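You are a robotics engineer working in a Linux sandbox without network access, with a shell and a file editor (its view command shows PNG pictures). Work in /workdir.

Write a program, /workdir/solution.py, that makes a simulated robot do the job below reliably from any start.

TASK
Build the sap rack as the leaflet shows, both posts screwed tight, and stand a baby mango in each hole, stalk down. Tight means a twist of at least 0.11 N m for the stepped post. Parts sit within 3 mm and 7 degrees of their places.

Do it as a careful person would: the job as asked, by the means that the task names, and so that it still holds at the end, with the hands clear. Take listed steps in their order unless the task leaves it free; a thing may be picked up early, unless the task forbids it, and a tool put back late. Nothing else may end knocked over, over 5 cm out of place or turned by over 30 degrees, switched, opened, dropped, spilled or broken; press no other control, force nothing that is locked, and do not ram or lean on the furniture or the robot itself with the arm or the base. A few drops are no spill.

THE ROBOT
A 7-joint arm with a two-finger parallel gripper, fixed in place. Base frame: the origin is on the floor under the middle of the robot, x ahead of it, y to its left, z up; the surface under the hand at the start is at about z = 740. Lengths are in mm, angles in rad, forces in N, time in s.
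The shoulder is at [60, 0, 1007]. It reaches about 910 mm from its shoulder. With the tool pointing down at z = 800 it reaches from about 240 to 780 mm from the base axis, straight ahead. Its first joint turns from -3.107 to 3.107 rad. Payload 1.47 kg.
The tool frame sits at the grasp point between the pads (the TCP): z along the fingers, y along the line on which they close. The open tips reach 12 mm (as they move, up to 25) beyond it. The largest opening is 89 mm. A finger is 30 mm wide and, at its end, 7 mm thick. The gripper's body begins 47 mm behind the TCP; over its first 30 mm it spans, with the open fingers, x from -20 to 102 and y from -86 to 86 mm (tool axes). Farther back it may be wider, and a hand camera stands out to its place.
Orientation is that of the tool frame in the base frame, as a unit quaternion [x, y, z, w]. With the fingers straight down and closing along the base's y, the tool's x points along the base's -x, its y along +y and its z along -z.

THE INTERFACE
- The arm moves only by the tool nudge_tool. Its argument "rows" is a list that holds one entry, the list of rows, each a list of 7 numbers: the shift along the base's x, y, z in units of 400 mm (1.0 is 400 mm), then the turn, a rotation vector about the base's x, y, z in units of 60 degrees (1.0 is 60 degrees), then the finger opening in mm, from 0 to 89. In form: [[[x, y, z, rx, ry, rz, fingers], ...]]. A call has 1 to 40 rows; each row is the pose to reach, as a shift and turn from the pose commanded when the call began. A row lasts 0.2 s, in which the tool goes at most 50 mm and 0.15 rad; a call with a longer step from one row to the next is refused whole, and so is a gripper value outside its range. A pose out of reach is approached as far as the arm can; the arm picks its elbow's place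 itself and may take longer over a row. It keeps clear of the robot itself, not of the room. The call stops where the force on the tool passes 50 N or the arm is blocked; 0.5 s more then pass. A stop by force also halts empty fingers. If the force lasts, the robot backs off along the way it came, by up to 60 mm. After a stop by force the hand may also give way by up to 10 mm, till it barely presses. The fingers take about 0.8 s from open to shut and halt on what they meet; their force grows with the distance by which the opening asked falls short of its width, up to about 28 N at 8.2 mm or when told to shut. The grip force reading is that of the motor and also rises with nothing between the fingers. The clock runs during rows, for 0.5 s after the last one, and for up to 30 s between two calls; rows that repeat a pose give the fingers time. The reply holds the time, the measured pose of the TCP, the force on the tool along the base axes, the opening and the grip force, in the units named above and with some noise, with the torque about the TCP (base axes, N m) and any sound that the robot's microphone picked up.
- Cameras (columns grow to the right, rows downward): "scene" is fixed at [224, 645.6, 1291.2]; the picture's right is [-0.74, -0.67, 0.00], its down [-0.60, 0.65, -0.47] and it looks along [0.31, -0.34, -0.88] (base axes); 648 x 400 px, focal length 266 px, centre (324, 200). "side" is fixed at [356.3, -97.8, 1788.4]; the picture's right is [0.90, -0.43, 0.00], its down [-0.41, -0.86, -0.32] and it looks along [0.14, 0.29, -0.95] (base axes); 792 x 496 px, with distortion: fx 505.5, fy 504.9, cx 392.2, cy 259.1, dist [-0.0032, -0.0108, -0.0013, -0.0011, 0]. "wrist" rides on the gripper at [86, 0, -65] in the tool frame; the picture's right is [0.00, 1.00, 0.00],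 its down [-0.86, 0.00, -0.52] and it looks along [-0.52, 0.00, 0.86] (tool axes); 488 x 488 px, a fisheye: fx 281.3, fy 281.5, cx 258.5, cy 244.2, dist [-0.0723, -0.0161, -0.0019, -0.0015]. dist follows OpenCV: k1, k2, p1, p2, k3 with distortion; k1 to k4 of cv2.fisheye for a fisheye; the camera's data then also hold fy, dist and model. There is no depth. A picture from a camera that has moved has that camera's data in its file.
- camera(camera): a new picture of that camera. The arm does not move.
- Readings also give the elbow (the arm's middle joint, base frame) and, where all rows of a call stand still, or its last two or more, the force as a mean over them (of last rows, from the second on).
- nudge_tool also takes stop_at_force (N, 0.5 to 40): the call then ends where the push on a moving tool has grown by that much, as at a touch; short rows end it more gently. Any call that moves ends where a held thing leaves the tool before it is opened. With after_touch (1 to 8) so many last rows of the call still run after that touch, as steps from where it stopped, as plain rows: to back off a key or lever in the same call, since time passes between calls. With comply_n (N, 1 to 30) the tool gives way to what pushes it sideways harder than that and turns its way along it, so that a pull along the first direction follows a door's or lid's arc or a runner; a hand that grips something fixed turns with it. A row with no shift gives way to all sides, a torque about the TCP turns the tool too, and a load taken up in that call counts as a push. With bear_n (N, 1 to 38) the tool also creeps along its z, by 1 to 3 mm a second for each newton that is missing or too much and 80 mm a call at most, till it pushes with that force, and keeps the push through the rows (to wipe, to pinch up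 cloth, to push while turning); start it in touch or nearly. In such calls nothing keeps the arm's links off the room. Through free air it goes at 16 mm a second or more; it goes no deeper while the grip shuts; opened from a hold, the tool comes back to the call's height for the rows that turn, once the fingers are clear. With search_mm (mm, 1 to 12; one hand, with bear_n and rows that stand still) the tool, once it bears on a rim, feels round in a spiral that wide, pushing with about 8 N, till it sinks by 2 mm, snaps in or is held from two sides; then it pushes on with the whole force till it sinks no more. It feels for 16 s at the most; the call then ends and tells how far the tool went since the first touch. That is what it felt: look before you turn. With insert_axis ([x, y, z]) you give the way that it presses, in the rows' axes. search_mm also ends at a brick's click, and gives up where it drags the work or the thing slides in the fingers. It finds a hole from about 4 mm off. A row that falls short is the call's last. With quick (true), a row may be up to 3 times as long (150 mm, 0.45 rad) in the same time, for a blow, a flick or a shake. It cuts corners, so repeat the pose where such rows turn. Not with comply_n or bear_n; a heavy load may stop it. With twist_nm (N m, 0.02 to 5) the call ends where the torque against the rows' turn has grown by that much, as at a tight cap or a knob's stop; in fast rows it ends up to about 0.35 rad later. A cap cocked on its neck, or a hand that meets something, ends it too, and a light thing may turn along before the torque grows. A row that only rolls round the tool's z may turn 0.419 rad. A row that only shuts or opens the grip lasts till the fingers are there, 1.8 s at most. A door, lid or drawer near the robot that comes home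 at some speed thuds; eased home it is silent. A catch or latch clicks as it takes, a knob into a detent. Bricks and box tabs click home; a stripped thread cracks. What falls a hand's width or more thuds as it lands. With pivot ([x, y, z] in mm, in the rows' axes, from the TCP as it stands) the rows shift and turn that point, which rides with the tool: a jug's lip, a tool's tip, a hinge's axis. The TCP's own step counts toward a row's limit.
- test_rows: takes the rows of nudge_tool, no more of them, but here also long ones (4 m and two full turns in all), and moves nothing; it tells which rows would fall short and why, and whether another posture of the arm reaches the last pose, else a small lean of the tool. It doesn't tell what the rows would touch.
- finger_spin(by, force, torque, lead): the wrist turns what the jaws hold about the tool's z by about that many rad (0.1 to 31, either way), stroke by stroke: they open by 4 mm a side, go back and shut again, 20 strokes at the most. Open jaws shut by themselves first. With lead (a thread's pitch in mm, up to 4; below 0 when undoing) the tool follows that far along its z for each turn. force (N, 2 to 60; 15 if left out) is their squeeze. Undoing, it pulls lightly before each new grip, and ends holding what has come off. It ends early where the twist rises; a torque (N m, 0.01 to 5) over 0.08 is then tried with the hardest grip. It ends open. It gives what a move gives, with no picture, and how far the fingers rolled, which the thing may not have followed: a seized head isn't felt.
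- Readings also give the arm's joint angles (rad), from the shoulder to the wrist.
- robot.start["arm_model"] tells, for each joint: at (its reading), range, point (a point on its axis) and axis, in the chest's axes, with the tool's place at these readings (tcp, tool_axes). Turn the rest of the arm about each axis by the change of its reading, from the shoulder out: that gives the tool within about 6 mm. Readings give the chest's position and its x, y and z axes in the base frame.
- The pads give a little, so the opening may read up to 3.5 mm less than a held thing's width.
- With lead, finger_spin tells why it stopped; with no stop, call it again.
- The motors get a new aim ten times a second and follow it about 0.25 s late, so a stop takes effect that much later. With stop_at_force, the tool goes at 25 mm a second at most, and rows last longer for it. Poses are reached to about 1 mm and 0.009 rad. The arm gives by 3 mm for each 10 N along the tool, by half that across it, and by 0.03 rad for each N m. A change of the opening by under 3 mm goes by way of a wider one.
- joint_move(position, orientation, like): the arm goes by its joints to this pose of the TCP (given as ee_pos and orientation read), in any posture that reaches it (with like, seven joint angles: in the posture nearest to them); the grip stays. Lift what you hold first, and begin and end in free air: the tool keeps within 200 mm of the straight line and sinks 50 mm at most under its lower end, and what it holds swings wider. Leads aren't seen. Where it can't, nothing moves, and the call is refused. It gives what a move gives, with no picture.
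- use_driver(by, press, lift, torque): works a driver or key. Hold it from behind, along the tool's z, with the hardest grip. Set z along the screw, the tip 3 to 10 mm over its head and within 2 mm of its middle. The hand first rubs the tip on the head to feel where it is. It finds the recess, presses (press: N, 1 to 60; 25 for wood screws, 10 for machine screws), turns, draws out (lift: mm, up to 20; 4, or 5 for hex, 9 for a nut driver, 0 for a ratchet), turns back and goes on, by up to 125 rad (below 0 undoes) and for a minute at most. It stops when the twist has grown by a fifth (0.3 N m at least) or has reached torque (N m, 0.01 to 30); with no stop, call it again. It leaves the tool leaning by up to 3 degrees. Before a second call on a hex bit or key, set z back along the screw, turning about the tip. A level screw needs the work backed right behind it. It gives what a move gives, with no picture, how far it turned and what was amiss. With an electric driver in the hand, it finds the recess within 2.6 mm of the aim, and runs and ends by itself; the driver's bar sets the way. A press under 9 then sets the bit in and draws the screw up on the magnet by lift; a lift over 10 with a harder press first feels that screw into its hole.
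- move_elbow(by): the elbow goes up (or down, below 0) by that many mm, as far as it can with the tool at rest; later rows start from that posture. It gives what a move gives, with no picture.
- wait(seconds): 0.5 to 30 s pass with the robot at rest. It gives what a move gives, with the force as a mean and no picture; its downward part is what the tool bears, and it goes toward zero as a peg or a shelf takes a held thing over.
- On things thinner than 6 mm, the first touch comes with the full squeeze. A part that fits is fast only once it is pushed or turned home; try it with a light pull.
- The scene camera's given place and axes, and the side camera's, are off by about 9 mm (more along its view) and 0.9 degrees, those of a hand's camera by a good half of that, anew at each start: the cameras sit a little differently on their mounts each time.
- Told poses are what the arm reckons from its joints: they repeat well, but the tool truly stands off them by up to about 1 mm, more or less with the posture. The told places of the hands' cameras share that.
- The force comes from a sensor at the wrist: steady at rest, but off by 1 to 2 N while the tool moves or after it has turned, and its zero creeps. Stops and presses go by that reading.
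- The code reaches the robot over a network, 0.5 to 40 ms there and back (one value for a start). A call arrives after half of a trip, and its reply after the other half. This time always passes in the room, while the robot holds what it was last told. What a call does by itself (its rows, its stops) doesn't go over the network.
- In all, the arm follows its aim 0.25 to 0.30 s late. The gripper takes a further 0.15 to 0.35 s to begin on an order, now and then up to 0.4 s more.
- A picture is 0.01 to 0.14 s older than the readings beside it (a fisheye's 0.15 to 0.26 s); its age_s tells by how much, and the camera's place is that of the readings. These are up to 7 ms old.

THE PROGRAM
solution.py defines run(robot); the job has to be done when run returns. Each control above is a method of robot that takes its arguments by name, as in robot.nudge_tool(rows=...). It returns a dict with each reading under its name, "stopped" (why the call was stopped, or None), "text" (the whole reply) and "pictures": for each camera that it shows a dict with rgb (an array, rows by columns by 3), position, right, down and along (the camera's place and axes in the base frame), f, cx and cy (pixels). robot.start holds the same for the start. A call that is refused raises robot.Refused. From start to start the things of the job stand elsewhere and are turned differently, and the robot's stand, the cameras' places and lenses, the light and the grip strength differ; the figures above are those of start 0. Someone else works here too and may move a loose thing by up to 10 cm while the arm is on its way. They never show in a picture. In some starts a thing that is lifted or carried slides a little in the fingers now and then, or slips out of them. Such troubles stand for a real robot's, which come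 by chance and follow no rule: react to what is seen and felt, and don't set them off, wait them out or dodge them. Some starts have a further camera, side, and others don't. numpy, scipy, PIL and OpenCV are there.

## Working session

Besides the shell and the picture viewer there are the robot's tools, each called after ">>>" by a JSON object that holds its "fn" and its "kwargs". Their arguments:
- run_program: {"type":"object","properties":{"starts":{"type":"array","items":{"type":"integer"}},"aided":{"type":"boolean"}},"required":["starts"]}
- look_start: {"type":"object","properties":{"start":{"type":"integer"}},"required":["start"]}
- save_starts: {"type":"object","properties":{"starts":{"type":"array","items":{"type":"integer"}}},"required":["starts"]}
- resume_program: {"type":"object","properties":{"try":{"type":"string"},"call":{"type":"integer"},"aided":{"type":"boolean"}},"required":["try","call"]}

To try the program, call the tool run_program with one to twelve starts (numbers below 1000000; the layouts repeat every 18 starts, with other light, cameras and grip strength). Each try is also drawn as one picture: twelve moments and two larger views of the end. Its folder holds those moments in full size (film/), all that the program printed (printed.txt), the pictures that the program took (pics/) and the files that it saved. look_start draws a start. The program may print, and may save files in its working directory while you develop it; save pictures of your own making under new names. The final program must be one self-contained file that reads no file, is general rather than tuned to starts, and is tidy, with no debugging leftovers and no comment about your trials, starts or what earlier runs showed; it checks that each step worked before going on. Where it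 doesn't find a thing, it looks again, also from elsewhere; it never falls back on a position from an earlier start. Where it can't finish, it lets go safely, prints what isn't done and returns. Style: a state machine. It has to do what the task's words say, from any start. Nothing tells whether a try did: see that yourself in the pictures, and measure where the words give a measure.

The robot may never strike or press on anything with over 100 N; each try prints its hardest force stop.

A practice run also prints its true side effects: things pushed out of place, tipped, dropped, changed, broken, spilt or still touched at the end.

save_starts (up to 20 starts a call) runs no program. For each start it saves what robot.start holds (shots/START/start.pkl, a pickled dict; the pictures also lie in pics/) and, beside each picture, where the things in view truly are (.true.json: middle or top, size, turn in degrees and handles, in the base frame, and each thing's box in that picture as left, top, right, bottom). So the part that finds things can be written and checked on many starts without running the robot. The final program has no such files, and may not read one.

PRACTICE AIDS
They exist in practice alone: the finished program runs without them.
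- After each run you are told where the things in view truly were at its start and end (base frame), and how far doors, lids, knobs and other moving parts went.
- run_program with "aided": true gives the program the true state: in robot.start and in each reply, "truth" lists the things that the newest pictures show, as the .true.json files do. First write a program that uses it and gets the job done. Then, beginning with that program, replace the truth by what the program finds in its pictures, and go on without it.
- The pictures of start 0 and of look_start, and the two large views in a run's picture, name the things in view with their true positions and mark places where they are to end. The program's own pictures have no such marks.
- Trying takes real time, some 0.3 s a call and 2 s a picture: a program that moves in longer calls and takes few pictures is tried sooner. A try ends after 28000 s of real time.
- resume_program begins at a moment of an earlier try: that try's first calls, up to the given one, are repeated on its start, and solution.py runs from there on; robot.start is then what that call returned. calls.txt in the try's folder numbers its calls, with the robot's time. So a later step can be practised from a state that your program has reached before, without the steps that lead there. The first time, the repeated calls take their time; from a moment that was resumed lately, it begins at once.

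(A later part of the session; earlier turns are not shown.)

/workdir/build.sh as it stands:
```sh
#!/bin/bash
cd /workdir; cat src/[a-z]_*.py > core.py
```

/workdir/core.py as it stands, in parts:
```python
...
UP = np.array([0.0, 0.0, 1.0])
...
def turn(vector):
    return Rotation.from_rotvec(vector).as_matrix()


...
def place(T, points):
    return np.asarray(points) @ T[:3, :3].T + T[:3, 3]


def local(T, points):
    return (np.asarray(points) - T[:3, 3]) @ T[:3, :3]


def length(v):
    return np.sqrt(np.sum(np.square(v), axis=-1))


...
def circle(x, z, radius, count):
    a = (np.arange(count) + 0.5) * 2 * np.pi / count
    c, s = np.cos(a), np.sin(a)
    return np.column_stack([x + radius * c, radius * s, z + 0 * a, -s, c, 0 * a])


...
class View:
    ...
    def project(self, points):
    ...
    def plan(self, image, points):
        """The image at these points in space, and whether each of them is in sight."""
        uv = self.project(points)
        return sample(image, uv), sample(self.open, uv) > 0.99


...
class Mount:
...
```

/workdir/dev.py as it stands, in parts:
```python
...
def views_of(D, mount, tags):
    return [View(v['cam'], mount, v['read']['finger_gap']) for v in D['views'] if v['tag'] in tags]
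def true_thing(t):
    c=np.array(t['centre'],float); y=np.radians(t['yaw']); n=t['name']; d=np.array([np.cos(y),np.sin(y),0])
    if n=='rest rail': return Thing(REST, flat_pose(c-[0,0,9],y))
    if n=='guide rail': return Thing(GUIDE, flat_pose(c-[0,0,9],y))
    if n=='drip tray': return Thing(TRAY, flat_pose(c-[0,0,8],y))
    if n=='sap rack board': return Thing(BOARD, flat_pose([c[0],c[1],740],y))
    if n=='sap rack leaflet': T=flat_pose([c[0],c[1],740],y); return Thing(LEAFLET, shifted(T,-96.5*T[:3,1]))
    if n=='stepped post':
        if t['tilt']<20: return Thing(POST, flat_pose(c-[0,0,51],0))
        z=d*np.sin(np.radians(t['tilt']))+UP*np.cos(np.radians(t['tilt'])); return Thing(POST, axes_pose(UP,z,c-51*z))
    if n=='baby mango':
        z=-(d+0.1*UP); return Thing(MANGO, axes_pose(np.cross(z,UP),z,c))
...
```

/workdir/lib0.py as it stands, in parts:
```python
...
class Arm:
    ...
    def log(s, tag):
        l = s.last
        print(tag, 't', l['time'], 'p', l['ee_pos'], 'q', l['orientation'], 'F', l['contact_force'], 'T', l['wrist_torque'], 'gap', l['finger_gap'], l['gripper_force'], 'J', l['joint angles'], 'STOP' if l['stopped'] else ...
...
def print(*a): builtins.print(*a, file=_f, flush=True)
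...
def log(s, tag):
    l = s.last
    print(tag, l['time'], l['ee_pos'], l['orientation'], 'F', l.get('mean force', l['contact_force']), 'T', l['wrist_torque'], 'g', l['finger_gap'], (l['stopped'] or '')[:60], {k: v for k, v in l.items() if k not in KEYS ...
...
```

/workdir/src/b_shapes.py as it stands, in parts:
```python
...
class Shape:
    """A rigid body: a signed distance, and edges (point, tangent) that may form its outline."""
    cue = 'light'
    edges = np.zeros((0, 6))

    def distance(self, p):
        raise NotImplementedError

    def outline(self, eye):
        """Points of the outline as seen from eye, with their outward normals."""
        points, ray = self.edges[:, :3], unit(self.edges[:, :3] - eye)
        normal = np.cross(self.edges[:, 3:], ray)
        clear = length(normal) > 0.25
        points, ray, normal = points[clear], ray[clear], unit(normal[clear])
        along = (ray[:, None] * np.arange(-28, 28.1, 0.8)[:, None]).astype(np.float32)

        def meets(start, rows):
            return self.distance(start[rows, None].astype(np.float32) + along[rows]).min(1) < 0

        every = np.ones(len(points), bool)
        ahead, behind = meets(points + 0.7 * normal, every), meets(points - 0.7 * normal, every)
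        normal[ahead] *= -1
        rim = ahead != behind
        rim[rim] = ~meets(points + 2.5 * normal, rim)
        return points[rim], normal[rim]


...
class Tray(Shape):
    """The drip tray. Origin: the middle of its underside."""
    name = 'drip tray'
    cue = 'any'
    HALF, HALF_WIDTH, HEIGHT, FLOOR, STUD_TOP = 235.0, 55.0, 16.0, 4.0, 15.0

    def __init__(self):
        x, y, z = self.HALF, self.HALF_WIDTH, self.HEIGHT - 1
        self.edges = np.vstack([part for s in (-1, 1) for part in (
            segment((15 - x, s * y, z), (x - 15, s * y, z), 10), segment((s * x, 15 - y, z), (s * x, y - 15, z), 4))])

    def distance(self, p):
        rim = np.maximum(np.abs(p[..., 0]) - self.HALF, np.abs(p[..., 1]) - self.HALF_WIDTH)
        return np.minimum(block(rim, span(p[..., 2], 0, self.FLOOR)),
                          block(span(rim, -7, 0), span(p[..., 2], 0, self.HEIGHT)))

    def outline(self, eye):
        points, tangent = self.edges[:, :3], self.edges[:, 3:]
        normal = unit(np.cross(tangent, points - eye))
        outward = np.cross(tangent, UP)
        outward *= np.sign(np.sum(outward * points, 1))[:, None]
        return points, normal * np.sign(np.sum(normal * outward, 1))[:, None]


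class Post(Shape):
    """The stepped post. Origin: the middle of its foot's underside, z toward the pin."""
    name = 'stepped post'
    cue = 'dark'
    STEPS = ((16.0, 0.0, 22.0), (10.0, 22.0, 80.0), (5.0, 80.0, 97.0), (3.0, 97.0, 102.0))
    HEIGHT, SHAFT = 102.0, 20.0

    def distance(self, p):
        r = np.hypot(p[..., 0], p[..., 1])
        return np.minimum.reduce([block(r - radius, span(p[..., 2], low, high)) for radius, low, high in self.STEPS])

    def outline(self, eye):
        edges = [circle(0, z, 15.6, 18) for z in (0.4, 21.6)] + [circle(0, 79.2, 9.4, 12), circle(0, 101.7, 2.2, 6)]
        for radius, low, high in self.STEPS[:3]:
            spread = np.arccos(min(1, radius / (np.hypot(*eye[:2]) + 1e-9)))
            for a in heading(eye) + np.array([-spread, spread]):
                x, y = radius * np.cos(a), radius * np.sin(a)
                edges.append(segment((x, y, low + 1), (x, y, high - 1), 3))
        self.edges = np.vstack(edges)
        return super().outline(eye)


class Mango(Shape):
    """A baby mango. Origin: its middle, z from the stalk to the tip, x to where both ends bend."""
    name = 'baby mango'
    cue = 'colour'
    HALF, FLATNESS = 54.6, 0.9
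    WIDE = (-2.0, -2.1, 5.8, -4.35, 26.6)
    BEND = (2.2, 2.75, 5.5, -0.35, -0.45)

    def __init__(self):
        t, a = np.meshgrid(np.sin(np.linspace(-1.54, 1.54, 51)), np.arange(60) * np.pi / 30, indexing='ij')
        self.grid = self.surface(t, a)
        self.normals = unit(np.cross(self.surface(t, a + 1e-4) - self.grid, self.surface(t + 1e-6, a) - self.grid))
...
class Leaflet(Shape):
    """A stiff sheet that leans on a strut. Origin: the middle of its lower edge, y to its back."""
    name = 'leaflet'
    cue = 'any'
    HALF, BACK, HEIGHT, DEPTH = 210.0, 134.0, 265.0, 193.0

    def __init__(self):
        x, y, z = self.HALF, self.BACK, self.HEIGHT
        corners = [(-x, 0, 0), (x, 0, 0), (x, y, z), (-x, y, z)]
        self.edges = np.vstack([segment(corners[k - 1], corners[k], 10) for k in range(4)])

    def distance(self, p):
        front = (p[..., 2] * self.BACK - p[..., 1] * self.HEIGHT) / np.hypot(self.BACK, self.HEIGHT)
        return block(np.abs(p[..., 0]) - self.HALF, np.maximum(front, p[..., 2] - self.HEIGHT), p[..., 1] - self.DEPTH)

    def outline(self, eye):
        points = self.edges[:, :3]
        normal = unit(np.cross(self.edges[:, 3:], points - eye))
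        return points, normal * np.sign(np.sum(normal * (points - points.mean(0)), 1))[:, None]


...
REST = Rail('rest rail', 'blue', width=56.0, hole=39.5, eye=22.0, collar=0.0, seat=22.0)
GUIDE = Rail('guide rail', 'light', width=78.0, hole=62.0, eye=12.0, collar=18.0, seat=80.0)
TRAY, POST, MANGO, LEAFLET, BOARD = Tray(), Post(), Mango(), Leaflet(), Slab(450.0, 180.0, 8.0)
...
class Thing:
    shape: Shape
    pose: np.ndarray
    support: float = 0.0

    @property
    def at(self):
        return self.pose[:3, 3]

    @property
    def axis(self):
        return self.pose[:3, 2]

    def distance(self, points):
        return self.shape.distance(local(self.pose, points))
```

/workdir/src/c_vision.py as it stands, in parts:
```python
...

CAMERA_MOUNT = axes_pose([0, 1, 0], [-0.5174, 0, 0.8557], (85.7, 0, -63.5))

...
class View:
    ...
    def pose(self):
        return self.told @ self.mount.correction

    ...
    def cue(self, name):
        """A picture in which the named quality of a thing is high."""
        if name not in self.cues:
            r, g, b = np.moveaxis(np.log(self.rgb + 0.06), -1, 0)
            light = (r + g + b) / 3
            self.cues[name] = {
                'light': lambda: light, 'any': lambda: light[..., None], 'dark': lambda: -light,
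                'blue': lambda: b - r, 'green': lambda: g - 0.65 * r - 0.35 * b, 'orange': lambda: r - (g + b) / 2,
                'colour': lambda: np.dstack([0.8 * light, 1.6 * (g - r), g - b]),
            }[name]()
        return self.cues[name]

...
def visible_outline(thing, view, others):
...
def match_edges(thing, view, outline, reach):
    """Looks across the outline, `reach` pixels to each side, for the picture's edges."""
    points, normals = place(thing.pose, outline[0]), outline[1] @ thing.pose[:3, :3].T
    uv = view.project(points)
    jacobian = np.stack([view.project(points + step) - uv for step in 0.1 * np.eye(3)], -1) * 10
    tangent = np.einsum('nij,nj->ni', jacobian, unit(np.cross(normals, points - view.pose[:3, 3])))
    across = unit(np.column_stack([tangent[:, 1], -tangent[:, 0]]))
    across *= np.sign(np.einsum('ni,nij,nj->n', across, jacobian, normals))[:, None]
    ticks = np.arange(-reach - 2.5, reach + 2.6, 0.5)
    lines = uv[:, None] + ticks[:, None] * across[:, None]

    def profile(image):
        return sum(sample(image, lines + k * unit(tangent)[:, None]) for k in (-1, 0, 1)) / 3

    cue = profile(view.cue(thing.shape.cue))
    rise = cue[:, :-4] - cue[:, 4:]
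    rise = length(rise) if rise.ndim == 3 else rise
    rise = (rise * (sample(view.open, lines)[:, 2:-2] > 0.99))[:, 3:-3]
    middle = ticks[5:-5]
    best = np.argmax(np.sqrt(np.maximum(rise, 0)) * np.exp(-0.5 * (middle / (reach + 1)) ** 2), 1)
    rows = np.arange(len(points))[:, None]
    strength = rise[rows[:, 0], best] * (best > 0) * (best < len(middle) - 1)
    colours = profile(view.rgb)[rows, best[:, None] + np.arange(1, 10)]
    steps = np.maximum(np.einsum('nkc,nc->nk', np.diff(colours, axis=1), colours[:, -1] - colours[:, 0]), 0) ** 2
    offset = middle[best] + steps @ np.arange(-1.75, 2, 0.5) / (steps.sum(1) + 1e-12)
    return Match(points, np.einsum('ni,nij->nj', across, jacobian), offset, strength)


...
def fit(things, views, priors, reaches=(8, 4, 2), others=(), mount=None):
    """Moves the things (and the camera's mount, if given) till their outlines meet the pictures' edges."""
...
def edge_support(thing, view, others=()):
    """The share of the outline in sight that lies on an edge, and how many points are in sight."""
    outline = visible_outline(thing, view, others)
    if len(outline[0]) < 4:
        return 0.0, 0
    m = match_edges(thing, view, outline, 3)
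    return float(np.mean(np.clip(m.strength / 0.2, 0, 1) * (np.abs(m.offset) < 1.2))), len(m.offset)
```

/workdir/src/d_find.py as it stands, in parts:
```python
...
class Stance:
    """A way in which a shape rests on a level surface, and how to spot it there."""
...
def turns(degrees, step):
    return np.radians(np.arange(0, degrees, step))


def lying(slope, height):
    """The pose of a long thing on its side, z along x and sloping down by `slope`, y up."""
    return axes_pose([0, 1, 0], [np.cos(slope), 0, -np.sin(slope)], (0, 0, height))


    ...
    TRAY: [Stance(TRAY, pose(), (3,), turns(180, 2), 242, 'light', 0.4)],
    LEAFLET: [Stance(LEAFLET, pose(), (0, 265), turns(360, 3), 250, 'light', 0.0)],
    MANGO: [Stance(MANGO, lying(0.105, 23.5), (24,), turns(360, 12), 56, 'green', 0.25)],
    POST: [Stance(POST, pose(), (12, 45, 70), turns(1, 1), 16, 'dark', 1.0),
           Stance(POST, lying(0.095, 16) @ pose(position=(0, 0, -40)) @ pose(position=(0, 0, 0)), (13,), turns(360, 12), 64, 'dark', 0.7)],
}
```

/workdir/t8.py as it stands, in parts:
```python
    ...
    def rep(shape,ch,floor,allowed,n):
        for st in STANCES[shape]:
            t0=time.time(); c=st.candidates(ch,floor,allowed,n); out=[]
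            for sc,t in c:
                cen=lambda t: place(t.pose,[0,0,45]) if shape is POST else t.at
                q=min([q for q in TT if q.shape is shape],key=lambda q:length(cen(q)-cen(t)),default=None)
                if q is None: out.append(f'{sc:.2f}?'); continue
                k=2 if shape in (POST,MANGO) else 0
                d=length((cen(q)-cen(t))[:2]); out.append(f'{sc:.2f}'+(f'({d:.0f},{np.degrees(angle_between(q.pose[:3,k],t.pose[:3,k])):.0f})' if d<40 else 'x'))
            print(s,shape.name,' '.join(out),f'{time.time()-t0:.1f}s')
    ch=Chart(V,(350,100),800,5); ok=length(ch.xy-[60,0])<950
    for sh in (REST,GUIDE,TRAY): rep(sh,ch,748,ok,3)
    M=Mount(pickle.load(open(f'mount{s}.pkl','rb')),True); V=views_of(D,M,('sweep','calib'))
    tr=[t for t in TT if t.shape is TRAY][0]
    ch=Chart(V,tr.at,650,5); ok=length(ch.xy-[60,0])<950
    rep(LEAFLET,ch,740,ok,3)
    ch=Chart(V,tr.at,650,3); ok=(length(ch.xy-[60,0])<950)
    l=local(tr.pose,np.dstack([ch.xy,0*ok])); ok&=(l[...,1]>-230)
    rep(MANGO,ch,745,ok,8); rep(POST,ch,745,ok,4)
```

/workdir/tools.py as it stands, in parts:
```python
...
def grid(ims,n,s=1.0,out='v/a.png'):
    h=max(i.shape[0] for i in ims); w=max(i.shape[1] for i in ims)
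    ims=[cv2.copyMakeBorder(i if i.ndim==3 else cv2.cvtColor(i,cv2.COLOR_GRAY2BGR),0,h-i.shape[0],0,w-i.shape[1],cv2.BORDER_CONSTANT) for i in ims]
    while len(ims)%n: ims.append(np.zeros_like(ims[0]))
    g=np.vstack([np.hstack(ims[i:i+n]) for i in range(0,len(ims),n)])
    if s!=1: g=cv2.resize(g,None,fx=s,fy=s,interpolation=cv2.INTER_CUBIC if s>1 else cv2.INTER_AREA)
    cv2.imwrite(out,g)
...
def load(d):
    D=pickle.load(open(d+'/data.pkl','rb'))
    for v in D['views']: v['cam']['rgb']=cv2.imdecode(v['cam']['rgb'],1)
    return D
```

View /workdir/v/a.png

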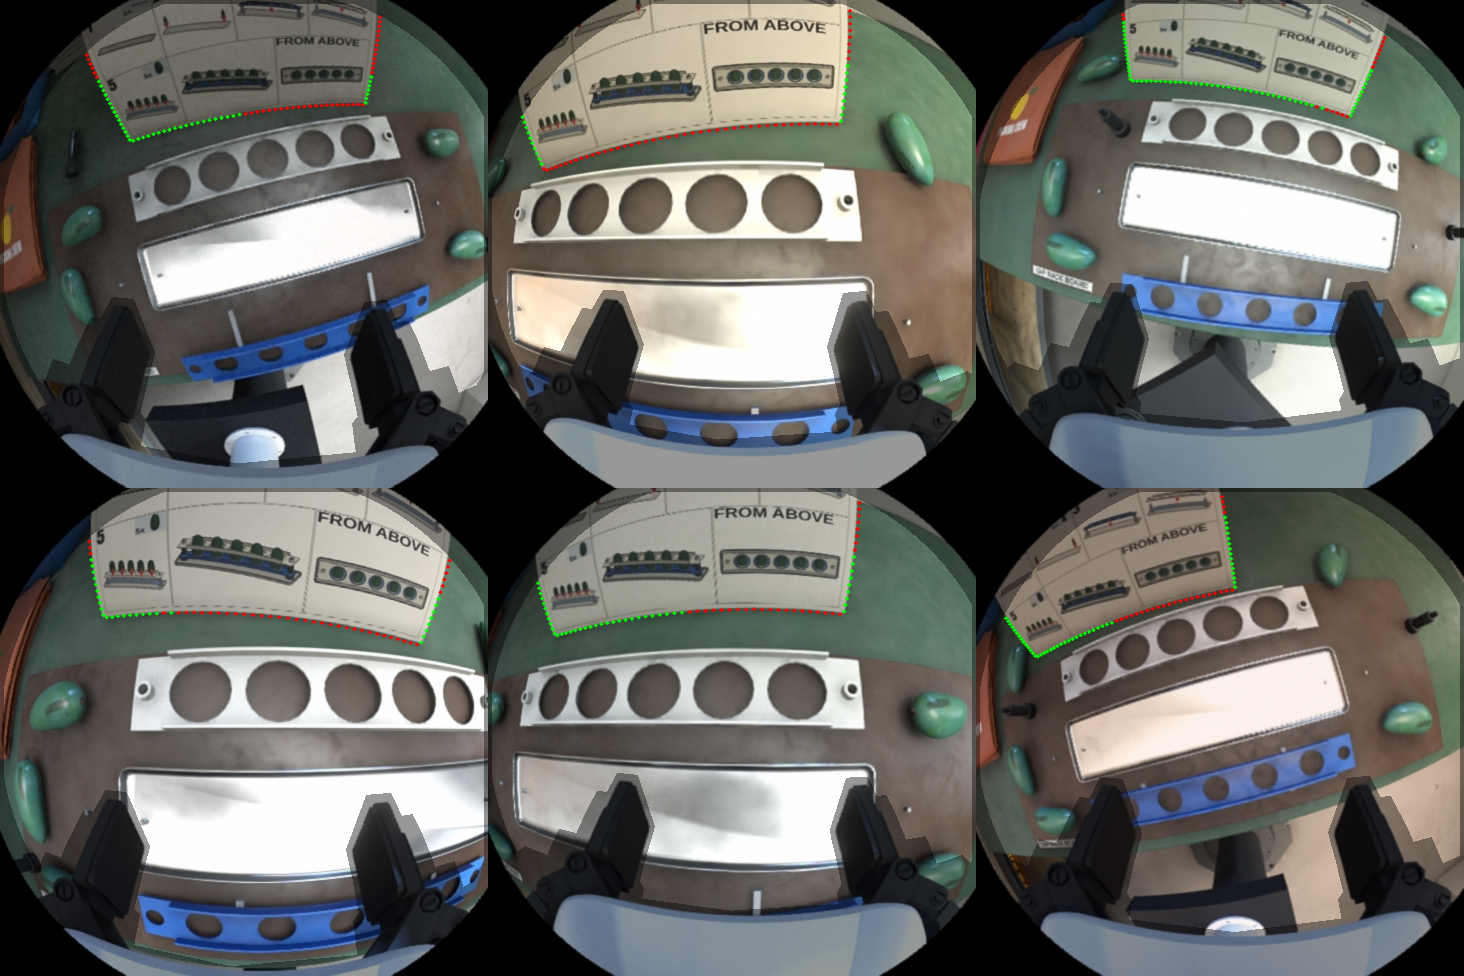

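```bash
cd /workdir && python3 - <<'E'
s=open('src/d_find.py').read()
s=s.replace("Stance(LEAFLET, pose(), (0, 265), turns(360, 3), 250, 'light', 0.0)","Stance(LEAFLET, pose(), (2,), turns(360, 3), 285, 'paper', 0.6)")
s=s.replace("lying(0.095, 16) @ pose(position=(0, 0, -40)) @ pose(position=(0, 0, 0))","lying(0.103, 14.1) @ pose(position=(0, 0, -40))")
s+='''

def likeness(thing, views, others):
    """How well the pictures bear out a thing at its pose, from 0 to 1."""
    supports = [edge_support(thing, view, others) for view in views]
    return sum(share * count for share, count in supports) / max(sum(count for _, count in supports), 25)


def best_views(thing, views, others, count):
    """The pictures that show most of a thing, largest."""
    def worth(view):
        points = place(thing.pose, visible_outline(thing, view, others)[0])
        return np.sum(1 / length(points - view.pose[:3, 3]))
    ranked = sorted(((worth(view), k) for k, view in enumerate(views)), reverse=True)
    return [views[k] for value, k in ranked[:count] if value > 0.2 * ranked[0][0]]


def resting_prior(thing):
    """Leaves a thing free to slide and turn on its surface, and a little to rock."""
    rock = {MANGO: 0.12, POST: 0.02, REST: 0.15, GUIDE: 0.05}.get(thing.shape, 0.004)
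    return thing.pose, np.diag(1 / np.array([25, 25, 1 if thing.shape is TRAY else 5, rock, rock, 0.4]))


def settle(thing, views, others, reaches=(10, 5, 3, 2)):
    """Fits a resting thing, trying the ways round that look alike from afar. Gives its likeness."""
    views = best_views(thing, views, others, 3)
    ways = [thing.pose]
    if thing.shape is MANGO:
        ways += [thing.pose @ pose(turn(np.pi * UP))]
    if thing.shape in (MANGO, POST) and thing.axis[2] < 0.5:
        ways += [pose(turn(np.pi * UP) @ T[:3, :3], thing.middle - turn(np.pi * UP) @ T[:3, :3] @ thing.shape.middle) for T in ways]
    best = (-1, thing.pose)
    for way in ways:
        thing.pose = way
        fit([thing], views, [resting_prior(thing)], reaches, others)
        best = max(best, (likeness(thing, views, others), thing.pose), key=lambda pair: pair[0])
        if best[0] > 0.85:
            break
    thing.pose = best[1]
    return best[0]
'''
open('src/d_find.py','w').write(s)
s=open('src/c_vision.py').read()
s=s.replace("""                'colour': lambda""","""                'paper': lambda: 2 * r - 1.3 * g, 'colour': lambda""")
open('src/c_vision.py','w').write(s)
s=open('src/b_shapes.py').read()
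s=s.replace("""    cue = 'light'
    edges = np.zeros((0, 6))
""","""    cue = 'light'
    middle = np.zeros(3)
    edges = np.zeros((0, 6))
""").replace("""    HEIGHT, SHAFT = 102.0, 20.0
""","""    HEIGHT, SHAFT = 102.0, 20.0
    middle = np.array([0, 0, 40.0])
""").replace("""    @property
    def axis(self):""","""    @property
    def middle(self):
        return place(self.pose, self.shape.middle)

    @property
    def axis(self):""").replace("""    name = 'leaflet'
    cue = 'any'""","""    name = 'leaflet'
    cue = 'colour'""")
open('src/b_shapes.py','w').write(s)
s=open('t8.py').read()
s=s.replace("            for sc,t in c:\n","            for sc,t in c:\n                lk=settle(t,ch.views,[q for q in TT if q.shape in (LEAFLET,GUIDE) and q.shape is not shape]); sc=lk\n").replace("{d:.0f}","{d:.1f}")
s=s.replace("    for sh in (REST,GUIDE,TRAY): rep(sh,ch,748,ok,3)\n","").replace("    rep(LEAFLET,ch,740,ok,3)","    rep(LEAFLET,ch,740,ok&(local(tr.pose,np.dstack([ch.xy,0*ok]))[...,1]>170),5)\n    for sh in (REST,GUIDE,TRAY): rep(sh,ch,748,ok,2)").replace("rep(POST,ch,745,ok,4)","rep(POST,ch,745,ok,5)")
open('t8.py','w').write(s)
E
./build.sh; python3 t8.py
```

```text
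22 leaflet 0.44x 0.38x 0.46x 0.89(2.1,0) 0.63(30.3,0) 2.9s
22 rest rail 0.94(2.9,0) 0.66x 2.2s
22 guide rail 1.00(0.1,180) 0.65x 1.9s
22 drip tray 0.94(1.9,180) 0.77(9.3,180) 2.0s
22 baby mango 0.89(0.7,3) 1.00(0.7,0) 0.96(0.8,1) 0.89(2.4,2) 0.92(1.5,4) 0.58x 0.50x 0.44x 4.0s
22 stepped post 0.83(1.7,0) 0.15x 0.28x 0.83(1.6,0) 0.22x 3.0s
22 stepped post 0.51(33.4,96) 0.39x 0.31x 0.37x 0.27x 2.4s
24 leaflet 0.56x 0.95(1.5,0) 0.53x 0.65x 0.55x 2.4s
24 rest rail 0.99(0.7,180) 0.66x 2.0s
24 guide rail 0.99(0.4,180) 0.69x 1.7s
24 drip tray 0.78(1.6,180) 0.83(6.0,180) 1.6s
24 baby mango 0.81(2.3,6) 0.92(1.4,2) 0.90(0.3,2) 0.66x 0.76(2.0,15) 0.69x 0.71(0.7,4) 0.52x 3.8s
24 stepped post 0.97(0.5,0) 0.91(0.6,0) 0.27x 0.22x 0.25x 2.8s
24 stepped post 0.39x 0.37x 0.29x 0.47x 0.40x 2.4s
28 leaflet 0.64x 0.93(1.7,0) 0.58x 0.53x 0.59(33.7,0) 2.3s
28 rest rail 0.96(0.4,0) 0.66x 2.0s
28 guide rail 0.99(0.7,180) 0.66x 1.8s
28 drip tray 0.75(2.3,180) 0.79(7.5,180) 1.9s
28 baby mango 0.92(1.3,4) 0.95(1.4,2) 0.99(1.8,3) 0.60(2.3,8) 0.60x 0.58x 0.80x 0.55(12.5,153) 4.3s
28 stepped post 0.94(0.7,0) 0.91(0.7,0) 0.31x 0.28x 0.10x 2.5s
28 stepped post 0.32x 0.33x 0.50x 0.33x 0.29x 2.4s
30 leaflet 0.84(1.0,0) 0.61x 0.65x 0.62(37.4,0) 0.67(33.1,0) 2.3s
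30 rest rail 0.98(0.4,180) 0.69x 2.1s
30 guide rail 1.00(0.6,180) 0.65x 1.8s
30 drip tray 0.72(5.6,180) 0.77(7.2,180) 1.7s
30 baby mango 0.80(0.7,3) 0.94(1.1,3) 0.95(0.6,3) 0.96(1.3,3) 0.72(1.8,9) 0.58x 0.55x 0.58x 3.8s
30 stepped post 0.97(0.5,0) 0.90(1.0,0) 0.24x 0.25x 0.22x 2.5s
30 stepped post 0.29x 0.27x 0.32x 0.28x 0.44x 2.4s
32 leaflet 0.56x 0.59x 0.97(1.6,0) 0.63(29.5,0) 0.64(33.8,0) 2.5s
32 rest rail 0.93(1.3,0) 0.60x 2.2s
32 guide rail 1.00(0.7,180) 0.69x 1.9s
32 drip tray 0.69(2.6,179) 0.75(7.3,180) 1.5s
32 baby mango 0.99(0.3,3) 0.99(0.5,0) 0.91(0.6,5) 0.86(1.8,6) 0.95(1.9,2) 0.65x 0.66x 0.53x 2.5s
32 stepped post 0.84(0.2,0) 0.24x 0.24x 0.16x 0.24x 2.9s
32 stepped post 0.99(5.2,45) 0.34x 0.30x 0.08x 0.37x 2.4s
35 leaflet 0.62x 0.54x 0.93(2.1,1) 0.50x 0.67(35.4,1) 2.5s
35 rest rail 0.99(0.9,180) 0.67x 2.2s
35 guide rail 0.99(1.5,180) 0.67x 2.9s
35 drip tray 0.92(1.0,180) 0.89(7.8,180) 1.8s
35 baby mango 0.95(1.2,1) 0.94(1.8,5) 0.99(1.4,1) 0.77(2.7,13) 0.75(4.6,13) 0.58x 0.57x 0.69x 4.5s
35 stepped post 0.93(1.6,0) 0.89(2.1,0) 0.18x 0.18x 0.30x 2.7s
35 stepped post 0.41x 0.39x 0.48x 0.44x 0.55x 3.9s
```

```bash
cd /workdir && cat > t9.py <<'E'
from dev import *
ims=[]
for s in (22,24,28,30,32,35):
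    D=load(f'runs/010_start{s}'); M=Mount(pickle.load(open(f'mount{s}.pkl','rb')),True); V=views_of(D,M,('calib','close'))
    tr=[true_thing(t) for t in D['truth'] if 'tray' in t['name']][0]
    for sg in (-1,1):
        p=place(tr.pose,[208*sg,0,10])
        W=sorted([v for v in V if v.plan(v.open,p[None])[1][0]],key=lambda v:length(v.pose[:3,3]-p))
        for v in (W[0],W[1]) if sg<0 else (W[0],):
            c=v.project(p); im=cv2.getRectSubPix((v.rgb[:,:,::-1]*255).astype(np.uint8),(110,110),tuple(map(float,c))); im=cv2.resize(im,None,fx=3,fy=3,interpolation=cv2.INTER_CUBIC)
            for q in np.r_[tr.shape.edges[:,:3],[[208*sg,0,15],[208*sg,0,4]]]:
                u=(v.project(place(tr.pose,q))-c)*3+164.5; cv2.circle(im,tuple(int(x) for x in np.round(u)),1,(0,0,255),-1)
            ims.append(im)
grid(ims,6,0.9)
E
python3 t9.py
```

```text
(no output)
```

View /workdir/v/a.png

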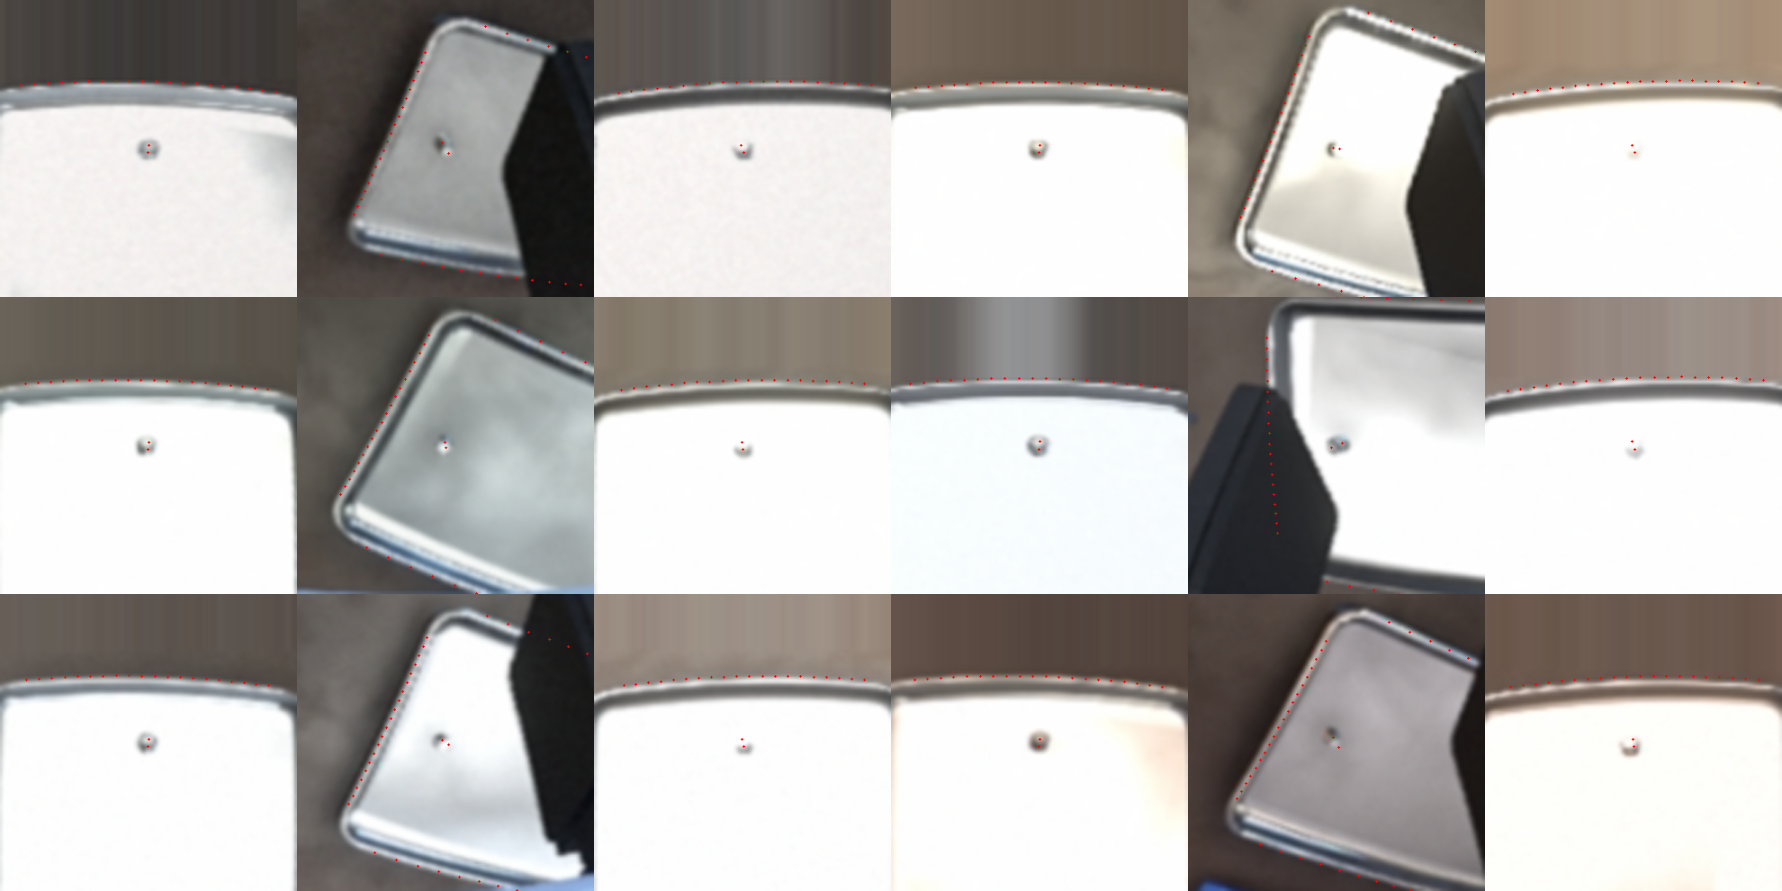

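```bash
cd /workdir && cat > t9.py <<'E'
from dev import *
ims=[]
for s in (22,24,28,30,35):
    D=load(f'runs/010_start{s}'); M=Mount(pickle.load(open(f'mount{s}.pkl','rb')),True); V=views_of(D,M,('sweep','calib')); C=views_of(D,M,('close',))
    for t in D['truth']:
        if ('mango' in t['name'] and t['centre'][2]<769) or ('post' in t['name'] and t['tilt']>20):
            p=np.array(t['centre'],float); print(s,t)
            f=lambda V:sorted([v for v in V if v.plan(v.open,p[None])[1][0]],key=lambda v:length(v.pose[:3,3]-p))
            for v in f(V)[:2]+f(C)[:1]:
                c=v.project(p); im=cv2.getRectSubPix((v.rgb[:,:,::-1]*255).astype(np.uint8),(130,130),tuple(map(float,c))); ims.append(cv2.resize(im,None,fx=2,fy=2,interpolation=cv2.INTER_CUBIC))
grid(ims,6,1)
E
python3 t9.py
```

```text
22 {'name': 'stepped post', 'centre': [732.0, 189.0, 753.0], 'size': [32.0, 32.0, 102.0], 'yaw': 115.0, 'tilt': 95, 'foot_top_z': [729.0, 776.0]}
24 {'name': 'baby mango', 'centre': [401.0, 762.0, 764.0], 'size': [110.0, 54.0, 49.0], 'yaw': -13.0, 'tilt': 16, 'foot_top_z': [732.0, 796.0]}
24 {'name': 'baby mango', 'centre': [881.0, 282.0, 765.0], 'size': [110.0, 54.0, 49.0], 'yaw': 54.0, 'tilt': 14, 'foot_top_z': [731.0, 799.0]}
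28 {'name': 'baby mango', 'centre': [282.0, 804.0, 763.0], 'size': [110.0, 54.0, 49.0], 'yaw': -35.0, 'tilt': 6, 'foot_top_z': [733.0, 793.0]}
28 {'name': 'baby mango', 'centre': [751.0, 269.0, 763.0], 'size': [110.0, 54.0, 49.0], 'yaw': 174.0, 'tilt': 6, 'foot_top_z': [733.0, 793.0]}
30 {'name': 'baby mango', 'centre': [830.0, 346.0, 763.0], 'size': [110.0, 54.0, 49.0], 'yaw': -141.0, 'tilt': 6, 'foot_top_z': [733.0, 793.0]}
35 {'name': 'baby mango', 'centre': [718.0, 298.0, 766.0], 'size': [110.0, 54.0, 49.0], 'yaw': -6.0, 'tilt': 4, 'foot_top_z': [737.0, 795.0]}
35 {'name': 'baby mango', 'centre': [719.0, -358.0, 765.0], 'size': [110.0, 54.0, 49.0], 'yaw': -29.0, 'tilt': 16, 'foot_top_z': [730.0, 799.0]}
```

View /workdir/v/a.png

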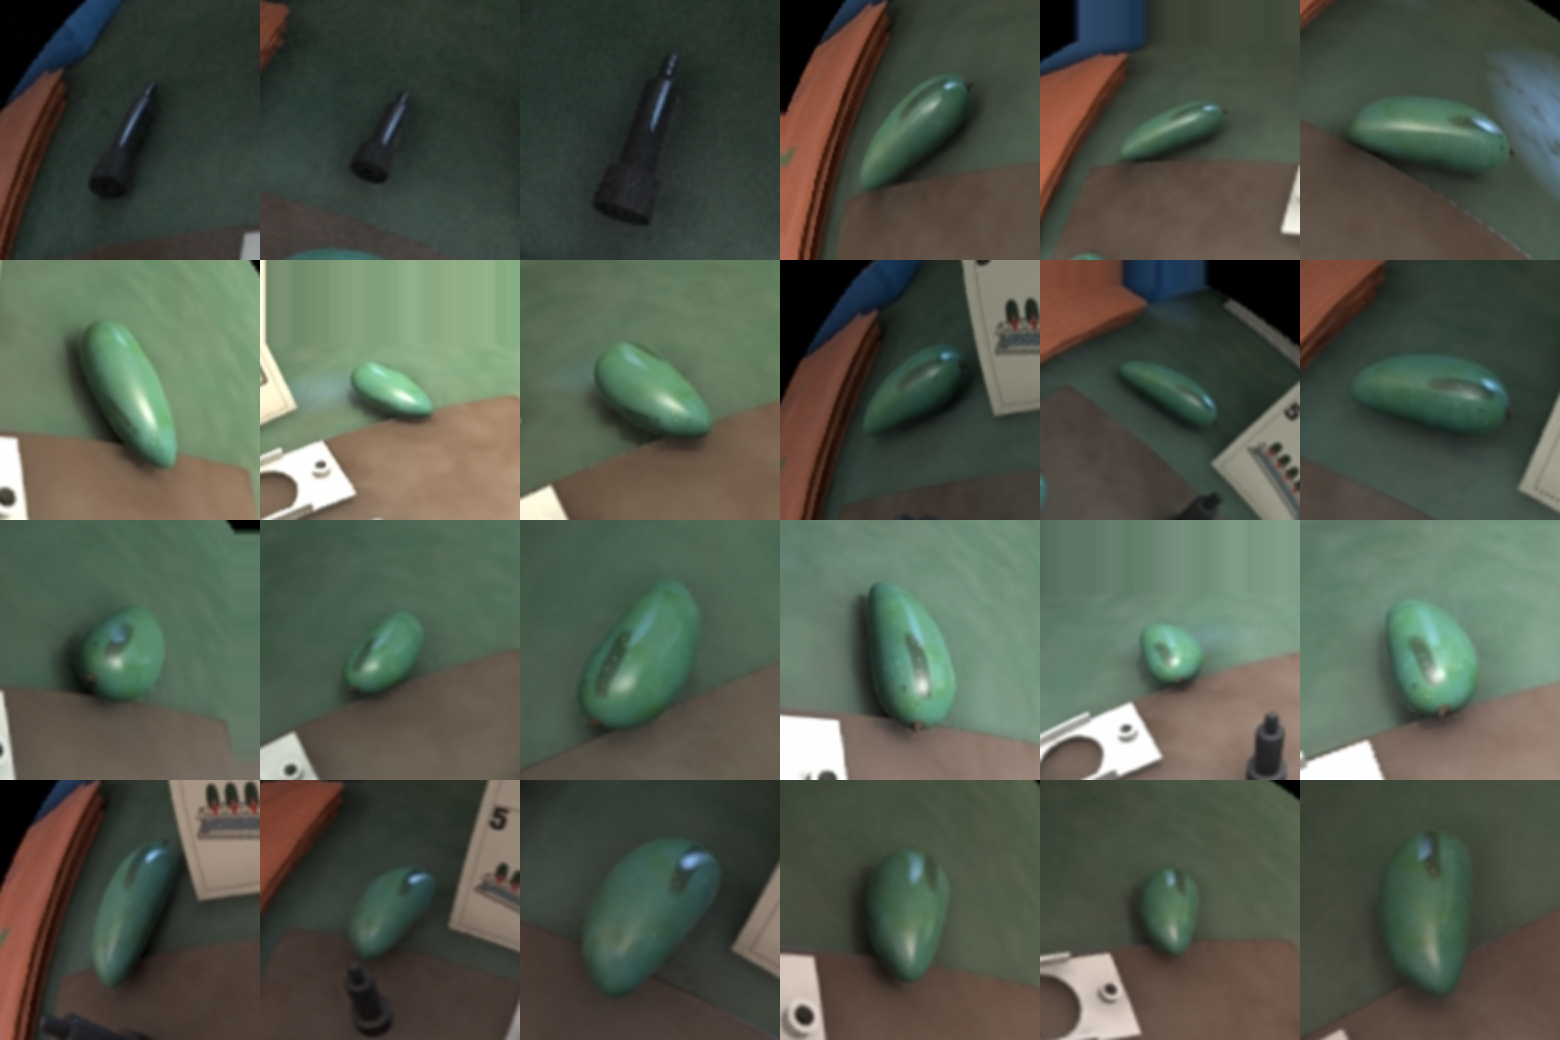

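```bash
cd /workdir && python3 - <<'E'
s=open('src/c_vision.py').read()
a=s.index("            r, g, b = np.moveaxis"); b=s.index("        return self.cues[name]")
s=s[:a]+"""            self.cues[name] = np.log(self.rgb + 0.035) @ np.array(CUES[name], np.float32).T
"""+s[b:]
s=s.replace("""CAMERA_MOUNT = axes""","""CUES = {'light': (0.33, 0.33, 0.33), 'dark': (-0.1, -0.9, 0.1), 'blue': (-1, 0, 1), 'green': (-1.7, 2.4, -0.7),
        'paper': (2, -1.3, 0), 'orange': (1, -0.5, -0.5), 'colour': ((0.27, 0.27, 0.27), (-1.6, 1.6, 0), (0, 1, -1))}
CAMERA_MOUNT = axes""")
s=s.replace("""    best = np.argmax(np.sqrt(np.maximum(rise, 0)) * np.exp(-0.5 * (middle / (reach + 1)) ** 2), 1)
""","""    appeal = np.sqrt(np.maximum(rise, 0)) * np.exp(-0.5 * (middle / (reach + 1)) ** 2)
    if thing.shape is TRAY:                     # the outermost of the rim's several edges
        appeal = (rise > 0.1) * (rise >= cv2.dilate(rise, np.ones((1, 3)))) * (middle + reach + 1)
    best = np.argmax(appeal, 1)
""")
open('src/c_vision.py','w').write(s)
s=open('src/b_shapes.py').read()
s=s.replace("""    name = 'baby mango'
    cue = 'colour'""","""    name = 'baby mango'
    cue = 'green'""").replace("""    name = 'drip tray'
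    cue = 'any'""","""    name = 'drip tray'""")
open('src/b_shapes.py','w').write(s)
s=open('src/d_find.py').read()
s=s.replace("turns(360, 12), 56, 'green', 0.25","turns(360, 12), 56, 'green', 0.5")
open('src/d_find.py','w').write(s)
s=open('dev.py').read()
s=s.replace("        z=d*np.sin","        z=d*np.sin")
open('dev.py','w').write(s)
E
./build.sh; sed -i 's/lk=settle(t,ch.views,\(.*\)); sc=lk/lk=settle(t,ch.views,\1); out.append(f"|{sc:.2f}"); sc=lk/; s/for sh in (REST,GUIDE,TRAY): rep(sh,ch,748,ok,2)/rep(TRAY,ch,748,ok,2)/' t8.py; python3 t8.py
```

```text
22 leaflet |0.63 0.43x |0.52 0.38x |0.47 0.89(2.1,0) |0.47 0.47x |0.44 0.61(35.8,0) 2.5s
22 drip tray |0.83 0.96(0.9,180) |0.62 0.96(0.8,180) 1.8s
22 baby mango |1.02 0.91(0.5,3) |0.99 1.00(0.7,0) |0.97 0.94(1.3,3) |0.95 0.96(0.9,1) |0.93 0.92(1.8,3) |0.65 0.51x |0.59 0.50x |0.49 0.60x 3.3s
22 stepped post |0.79 0.84(1.6,0) |0.41 0.81(2.3,0) |0.39 0.16x |0.39 0.29x |0.38 0.24x 2.7s
22 stepped post |0.81 0.51(31.6,96) |0.63 0.37x |0.58 0.33x |0.56 0.39x |0.56 0.31x 2.6s
24 leaflet |0.58 0.55x |0.51 0.95(1.5,0) |0.51 0.53x |0.49 0.65x |0.49 0.48x 2.4s
24 drip tray |0.74 0.99(0.1,180) |0.53 0.99(0.1,180) 1.8s
24 baby mango |0.93 0.91(1.4,2) |0.87 0.83(2.0,6) |0.86 0.92(0.3,2) |0.77 0.64x |0.62 0.63x |0.58 0.77(1.8,15) |0.51 0.72(0.8,4) |0.41 0.91(1.4,2) 3.9s
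24 stepped post |0.74 0.97(0.5,0) |0.68 0.91(0.6,0) |0.58 0.27x |0.42 0.13x |0.40 0.25x 3.3s
24 stepped post |0.66 0.33x |0.64 0.30x |0.62 0.42x |0.62 0.39x |0.61 0.55x 2.8s
28 leaflet |0.60 0.59x |0.54 0.93(1.7,0) |0.52 0.54x |0.49 0.54x |0.48 0.59(33.7,0) 2.6s
28 drip tray |0.75 0.98(0.3,180) |0.55 0.98(0.3,180) 2.1s
28 baby mango |0.97 0.94(1.3,4) |0.91 0.99(1.8,3) |0.88 0.97(1.5,2) |0.60 0.67(2.6,5) |0.60 0.75x |0.47 0.73x |0.43 0.99(1.8,3) |0.40 0.63(6.6,9) 3.8s
28 stepped post |0.75 0.95(0.7,0) |0.54 0.92(0.7,0) |0.44 0.30x |0.40 0.16x |0.39 0.23x 2.7s
28 stepped post |0.68 0.49x |0.65 0.32x |0.63 0.34x |0.61 0.32x |0.61 0.33x 2.9s
30 leaflet |0.57 0.84(1.0,0) |0.56 0.69x |0.49 0.69x |0.47 0.63(37.5,0) |0.46 0.67(33.0,0) 2.8s
30 drip tray |0.71 0.96(0.3,180) |0.50 0.96(0.5,180) 2.2s
30 baby mango |0.95 0.96(1.1,4) |0.92 0.79(0.6,4) |0.92 0.96(1.2,2) |0.86 0.91(0.7,3) |0.63 0.75(1.8,6) |0.42 0.96(1.1,3) |0.40 0.35x |0.39 0.36x 4.7s
30 stepped post |0.87 0.97(0.5,0) |0.72 0.90(1.0,0) |0.60 0.24x |0.41 0.25x |0.39 0.26x 3.2s
30 stepped post |0.64 0.29x |0.63 0.27x |0.61 0.53x |0.58 0.27x |0.57 0.33(31.4,96) 2.8s
32 leaflet |0.61 0.58x |0.54 0.60x |0.51 0.97(1.6,0) |0.50 0.63(29.4,0) |0.48 0.64(33.8,0) 2.5s
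32 drip tray |0.76 0.97(0.3,180) |0.54 0.75(9.0,180) 1.9s
32 baby mango |1.00 1.00(0.4,3) |0.96 0.86(1.6,5) |0.93 0.95(1.9,2) |0.93 0.87(0.7,6) |0.92 0.99(0.5,0) |0.82 0.66x |0.60 0.59x |0.51 0.88x 3.1s
32 stepped post |0.71 0.85(0.5,0) |0.45 0.20x |0.41 0.14x |0.41 0.27x |0.40 0.25x 2.8s
32 stepped post |0.64 0.99(5.2,45) |0.54 0.34x |0.53 0.52x |0.51 0.29x |0.49 0.07x 2.4s
35 leaflet |0.62 0.61x |0.55 0.55x |0.52 0.93(2.1,1) |0.48 0.50x |0.46 0.67(35.4,1) 2.6s
35 drip tray |0.89 0.99(1.0,180) |0.64 0.99(1.0,180) 1.9s
35 baby mango |0.99 0.97(1.0,1) |0.92 0.95(1.8,4) |0.90 0.99(1.4,1) |0.67 0.50x |0.63 0.80(2.8,13) |0.61 0.79(3.9,12) |0.59 0.61x |0.50 0.85x 3.6s
35 stepped post |0.83 0.94(1.6,0) |0.63 0.90(2.1,0) |0.42 0.20x |0.41 0.17x |0.38 0.26x 3.0s
35 stepped post |0.71 0.41x |0.64 0.40x |0.64 0.48x |0.61 0.44(36.1,96) |0.61 0.43x 2.9s
```

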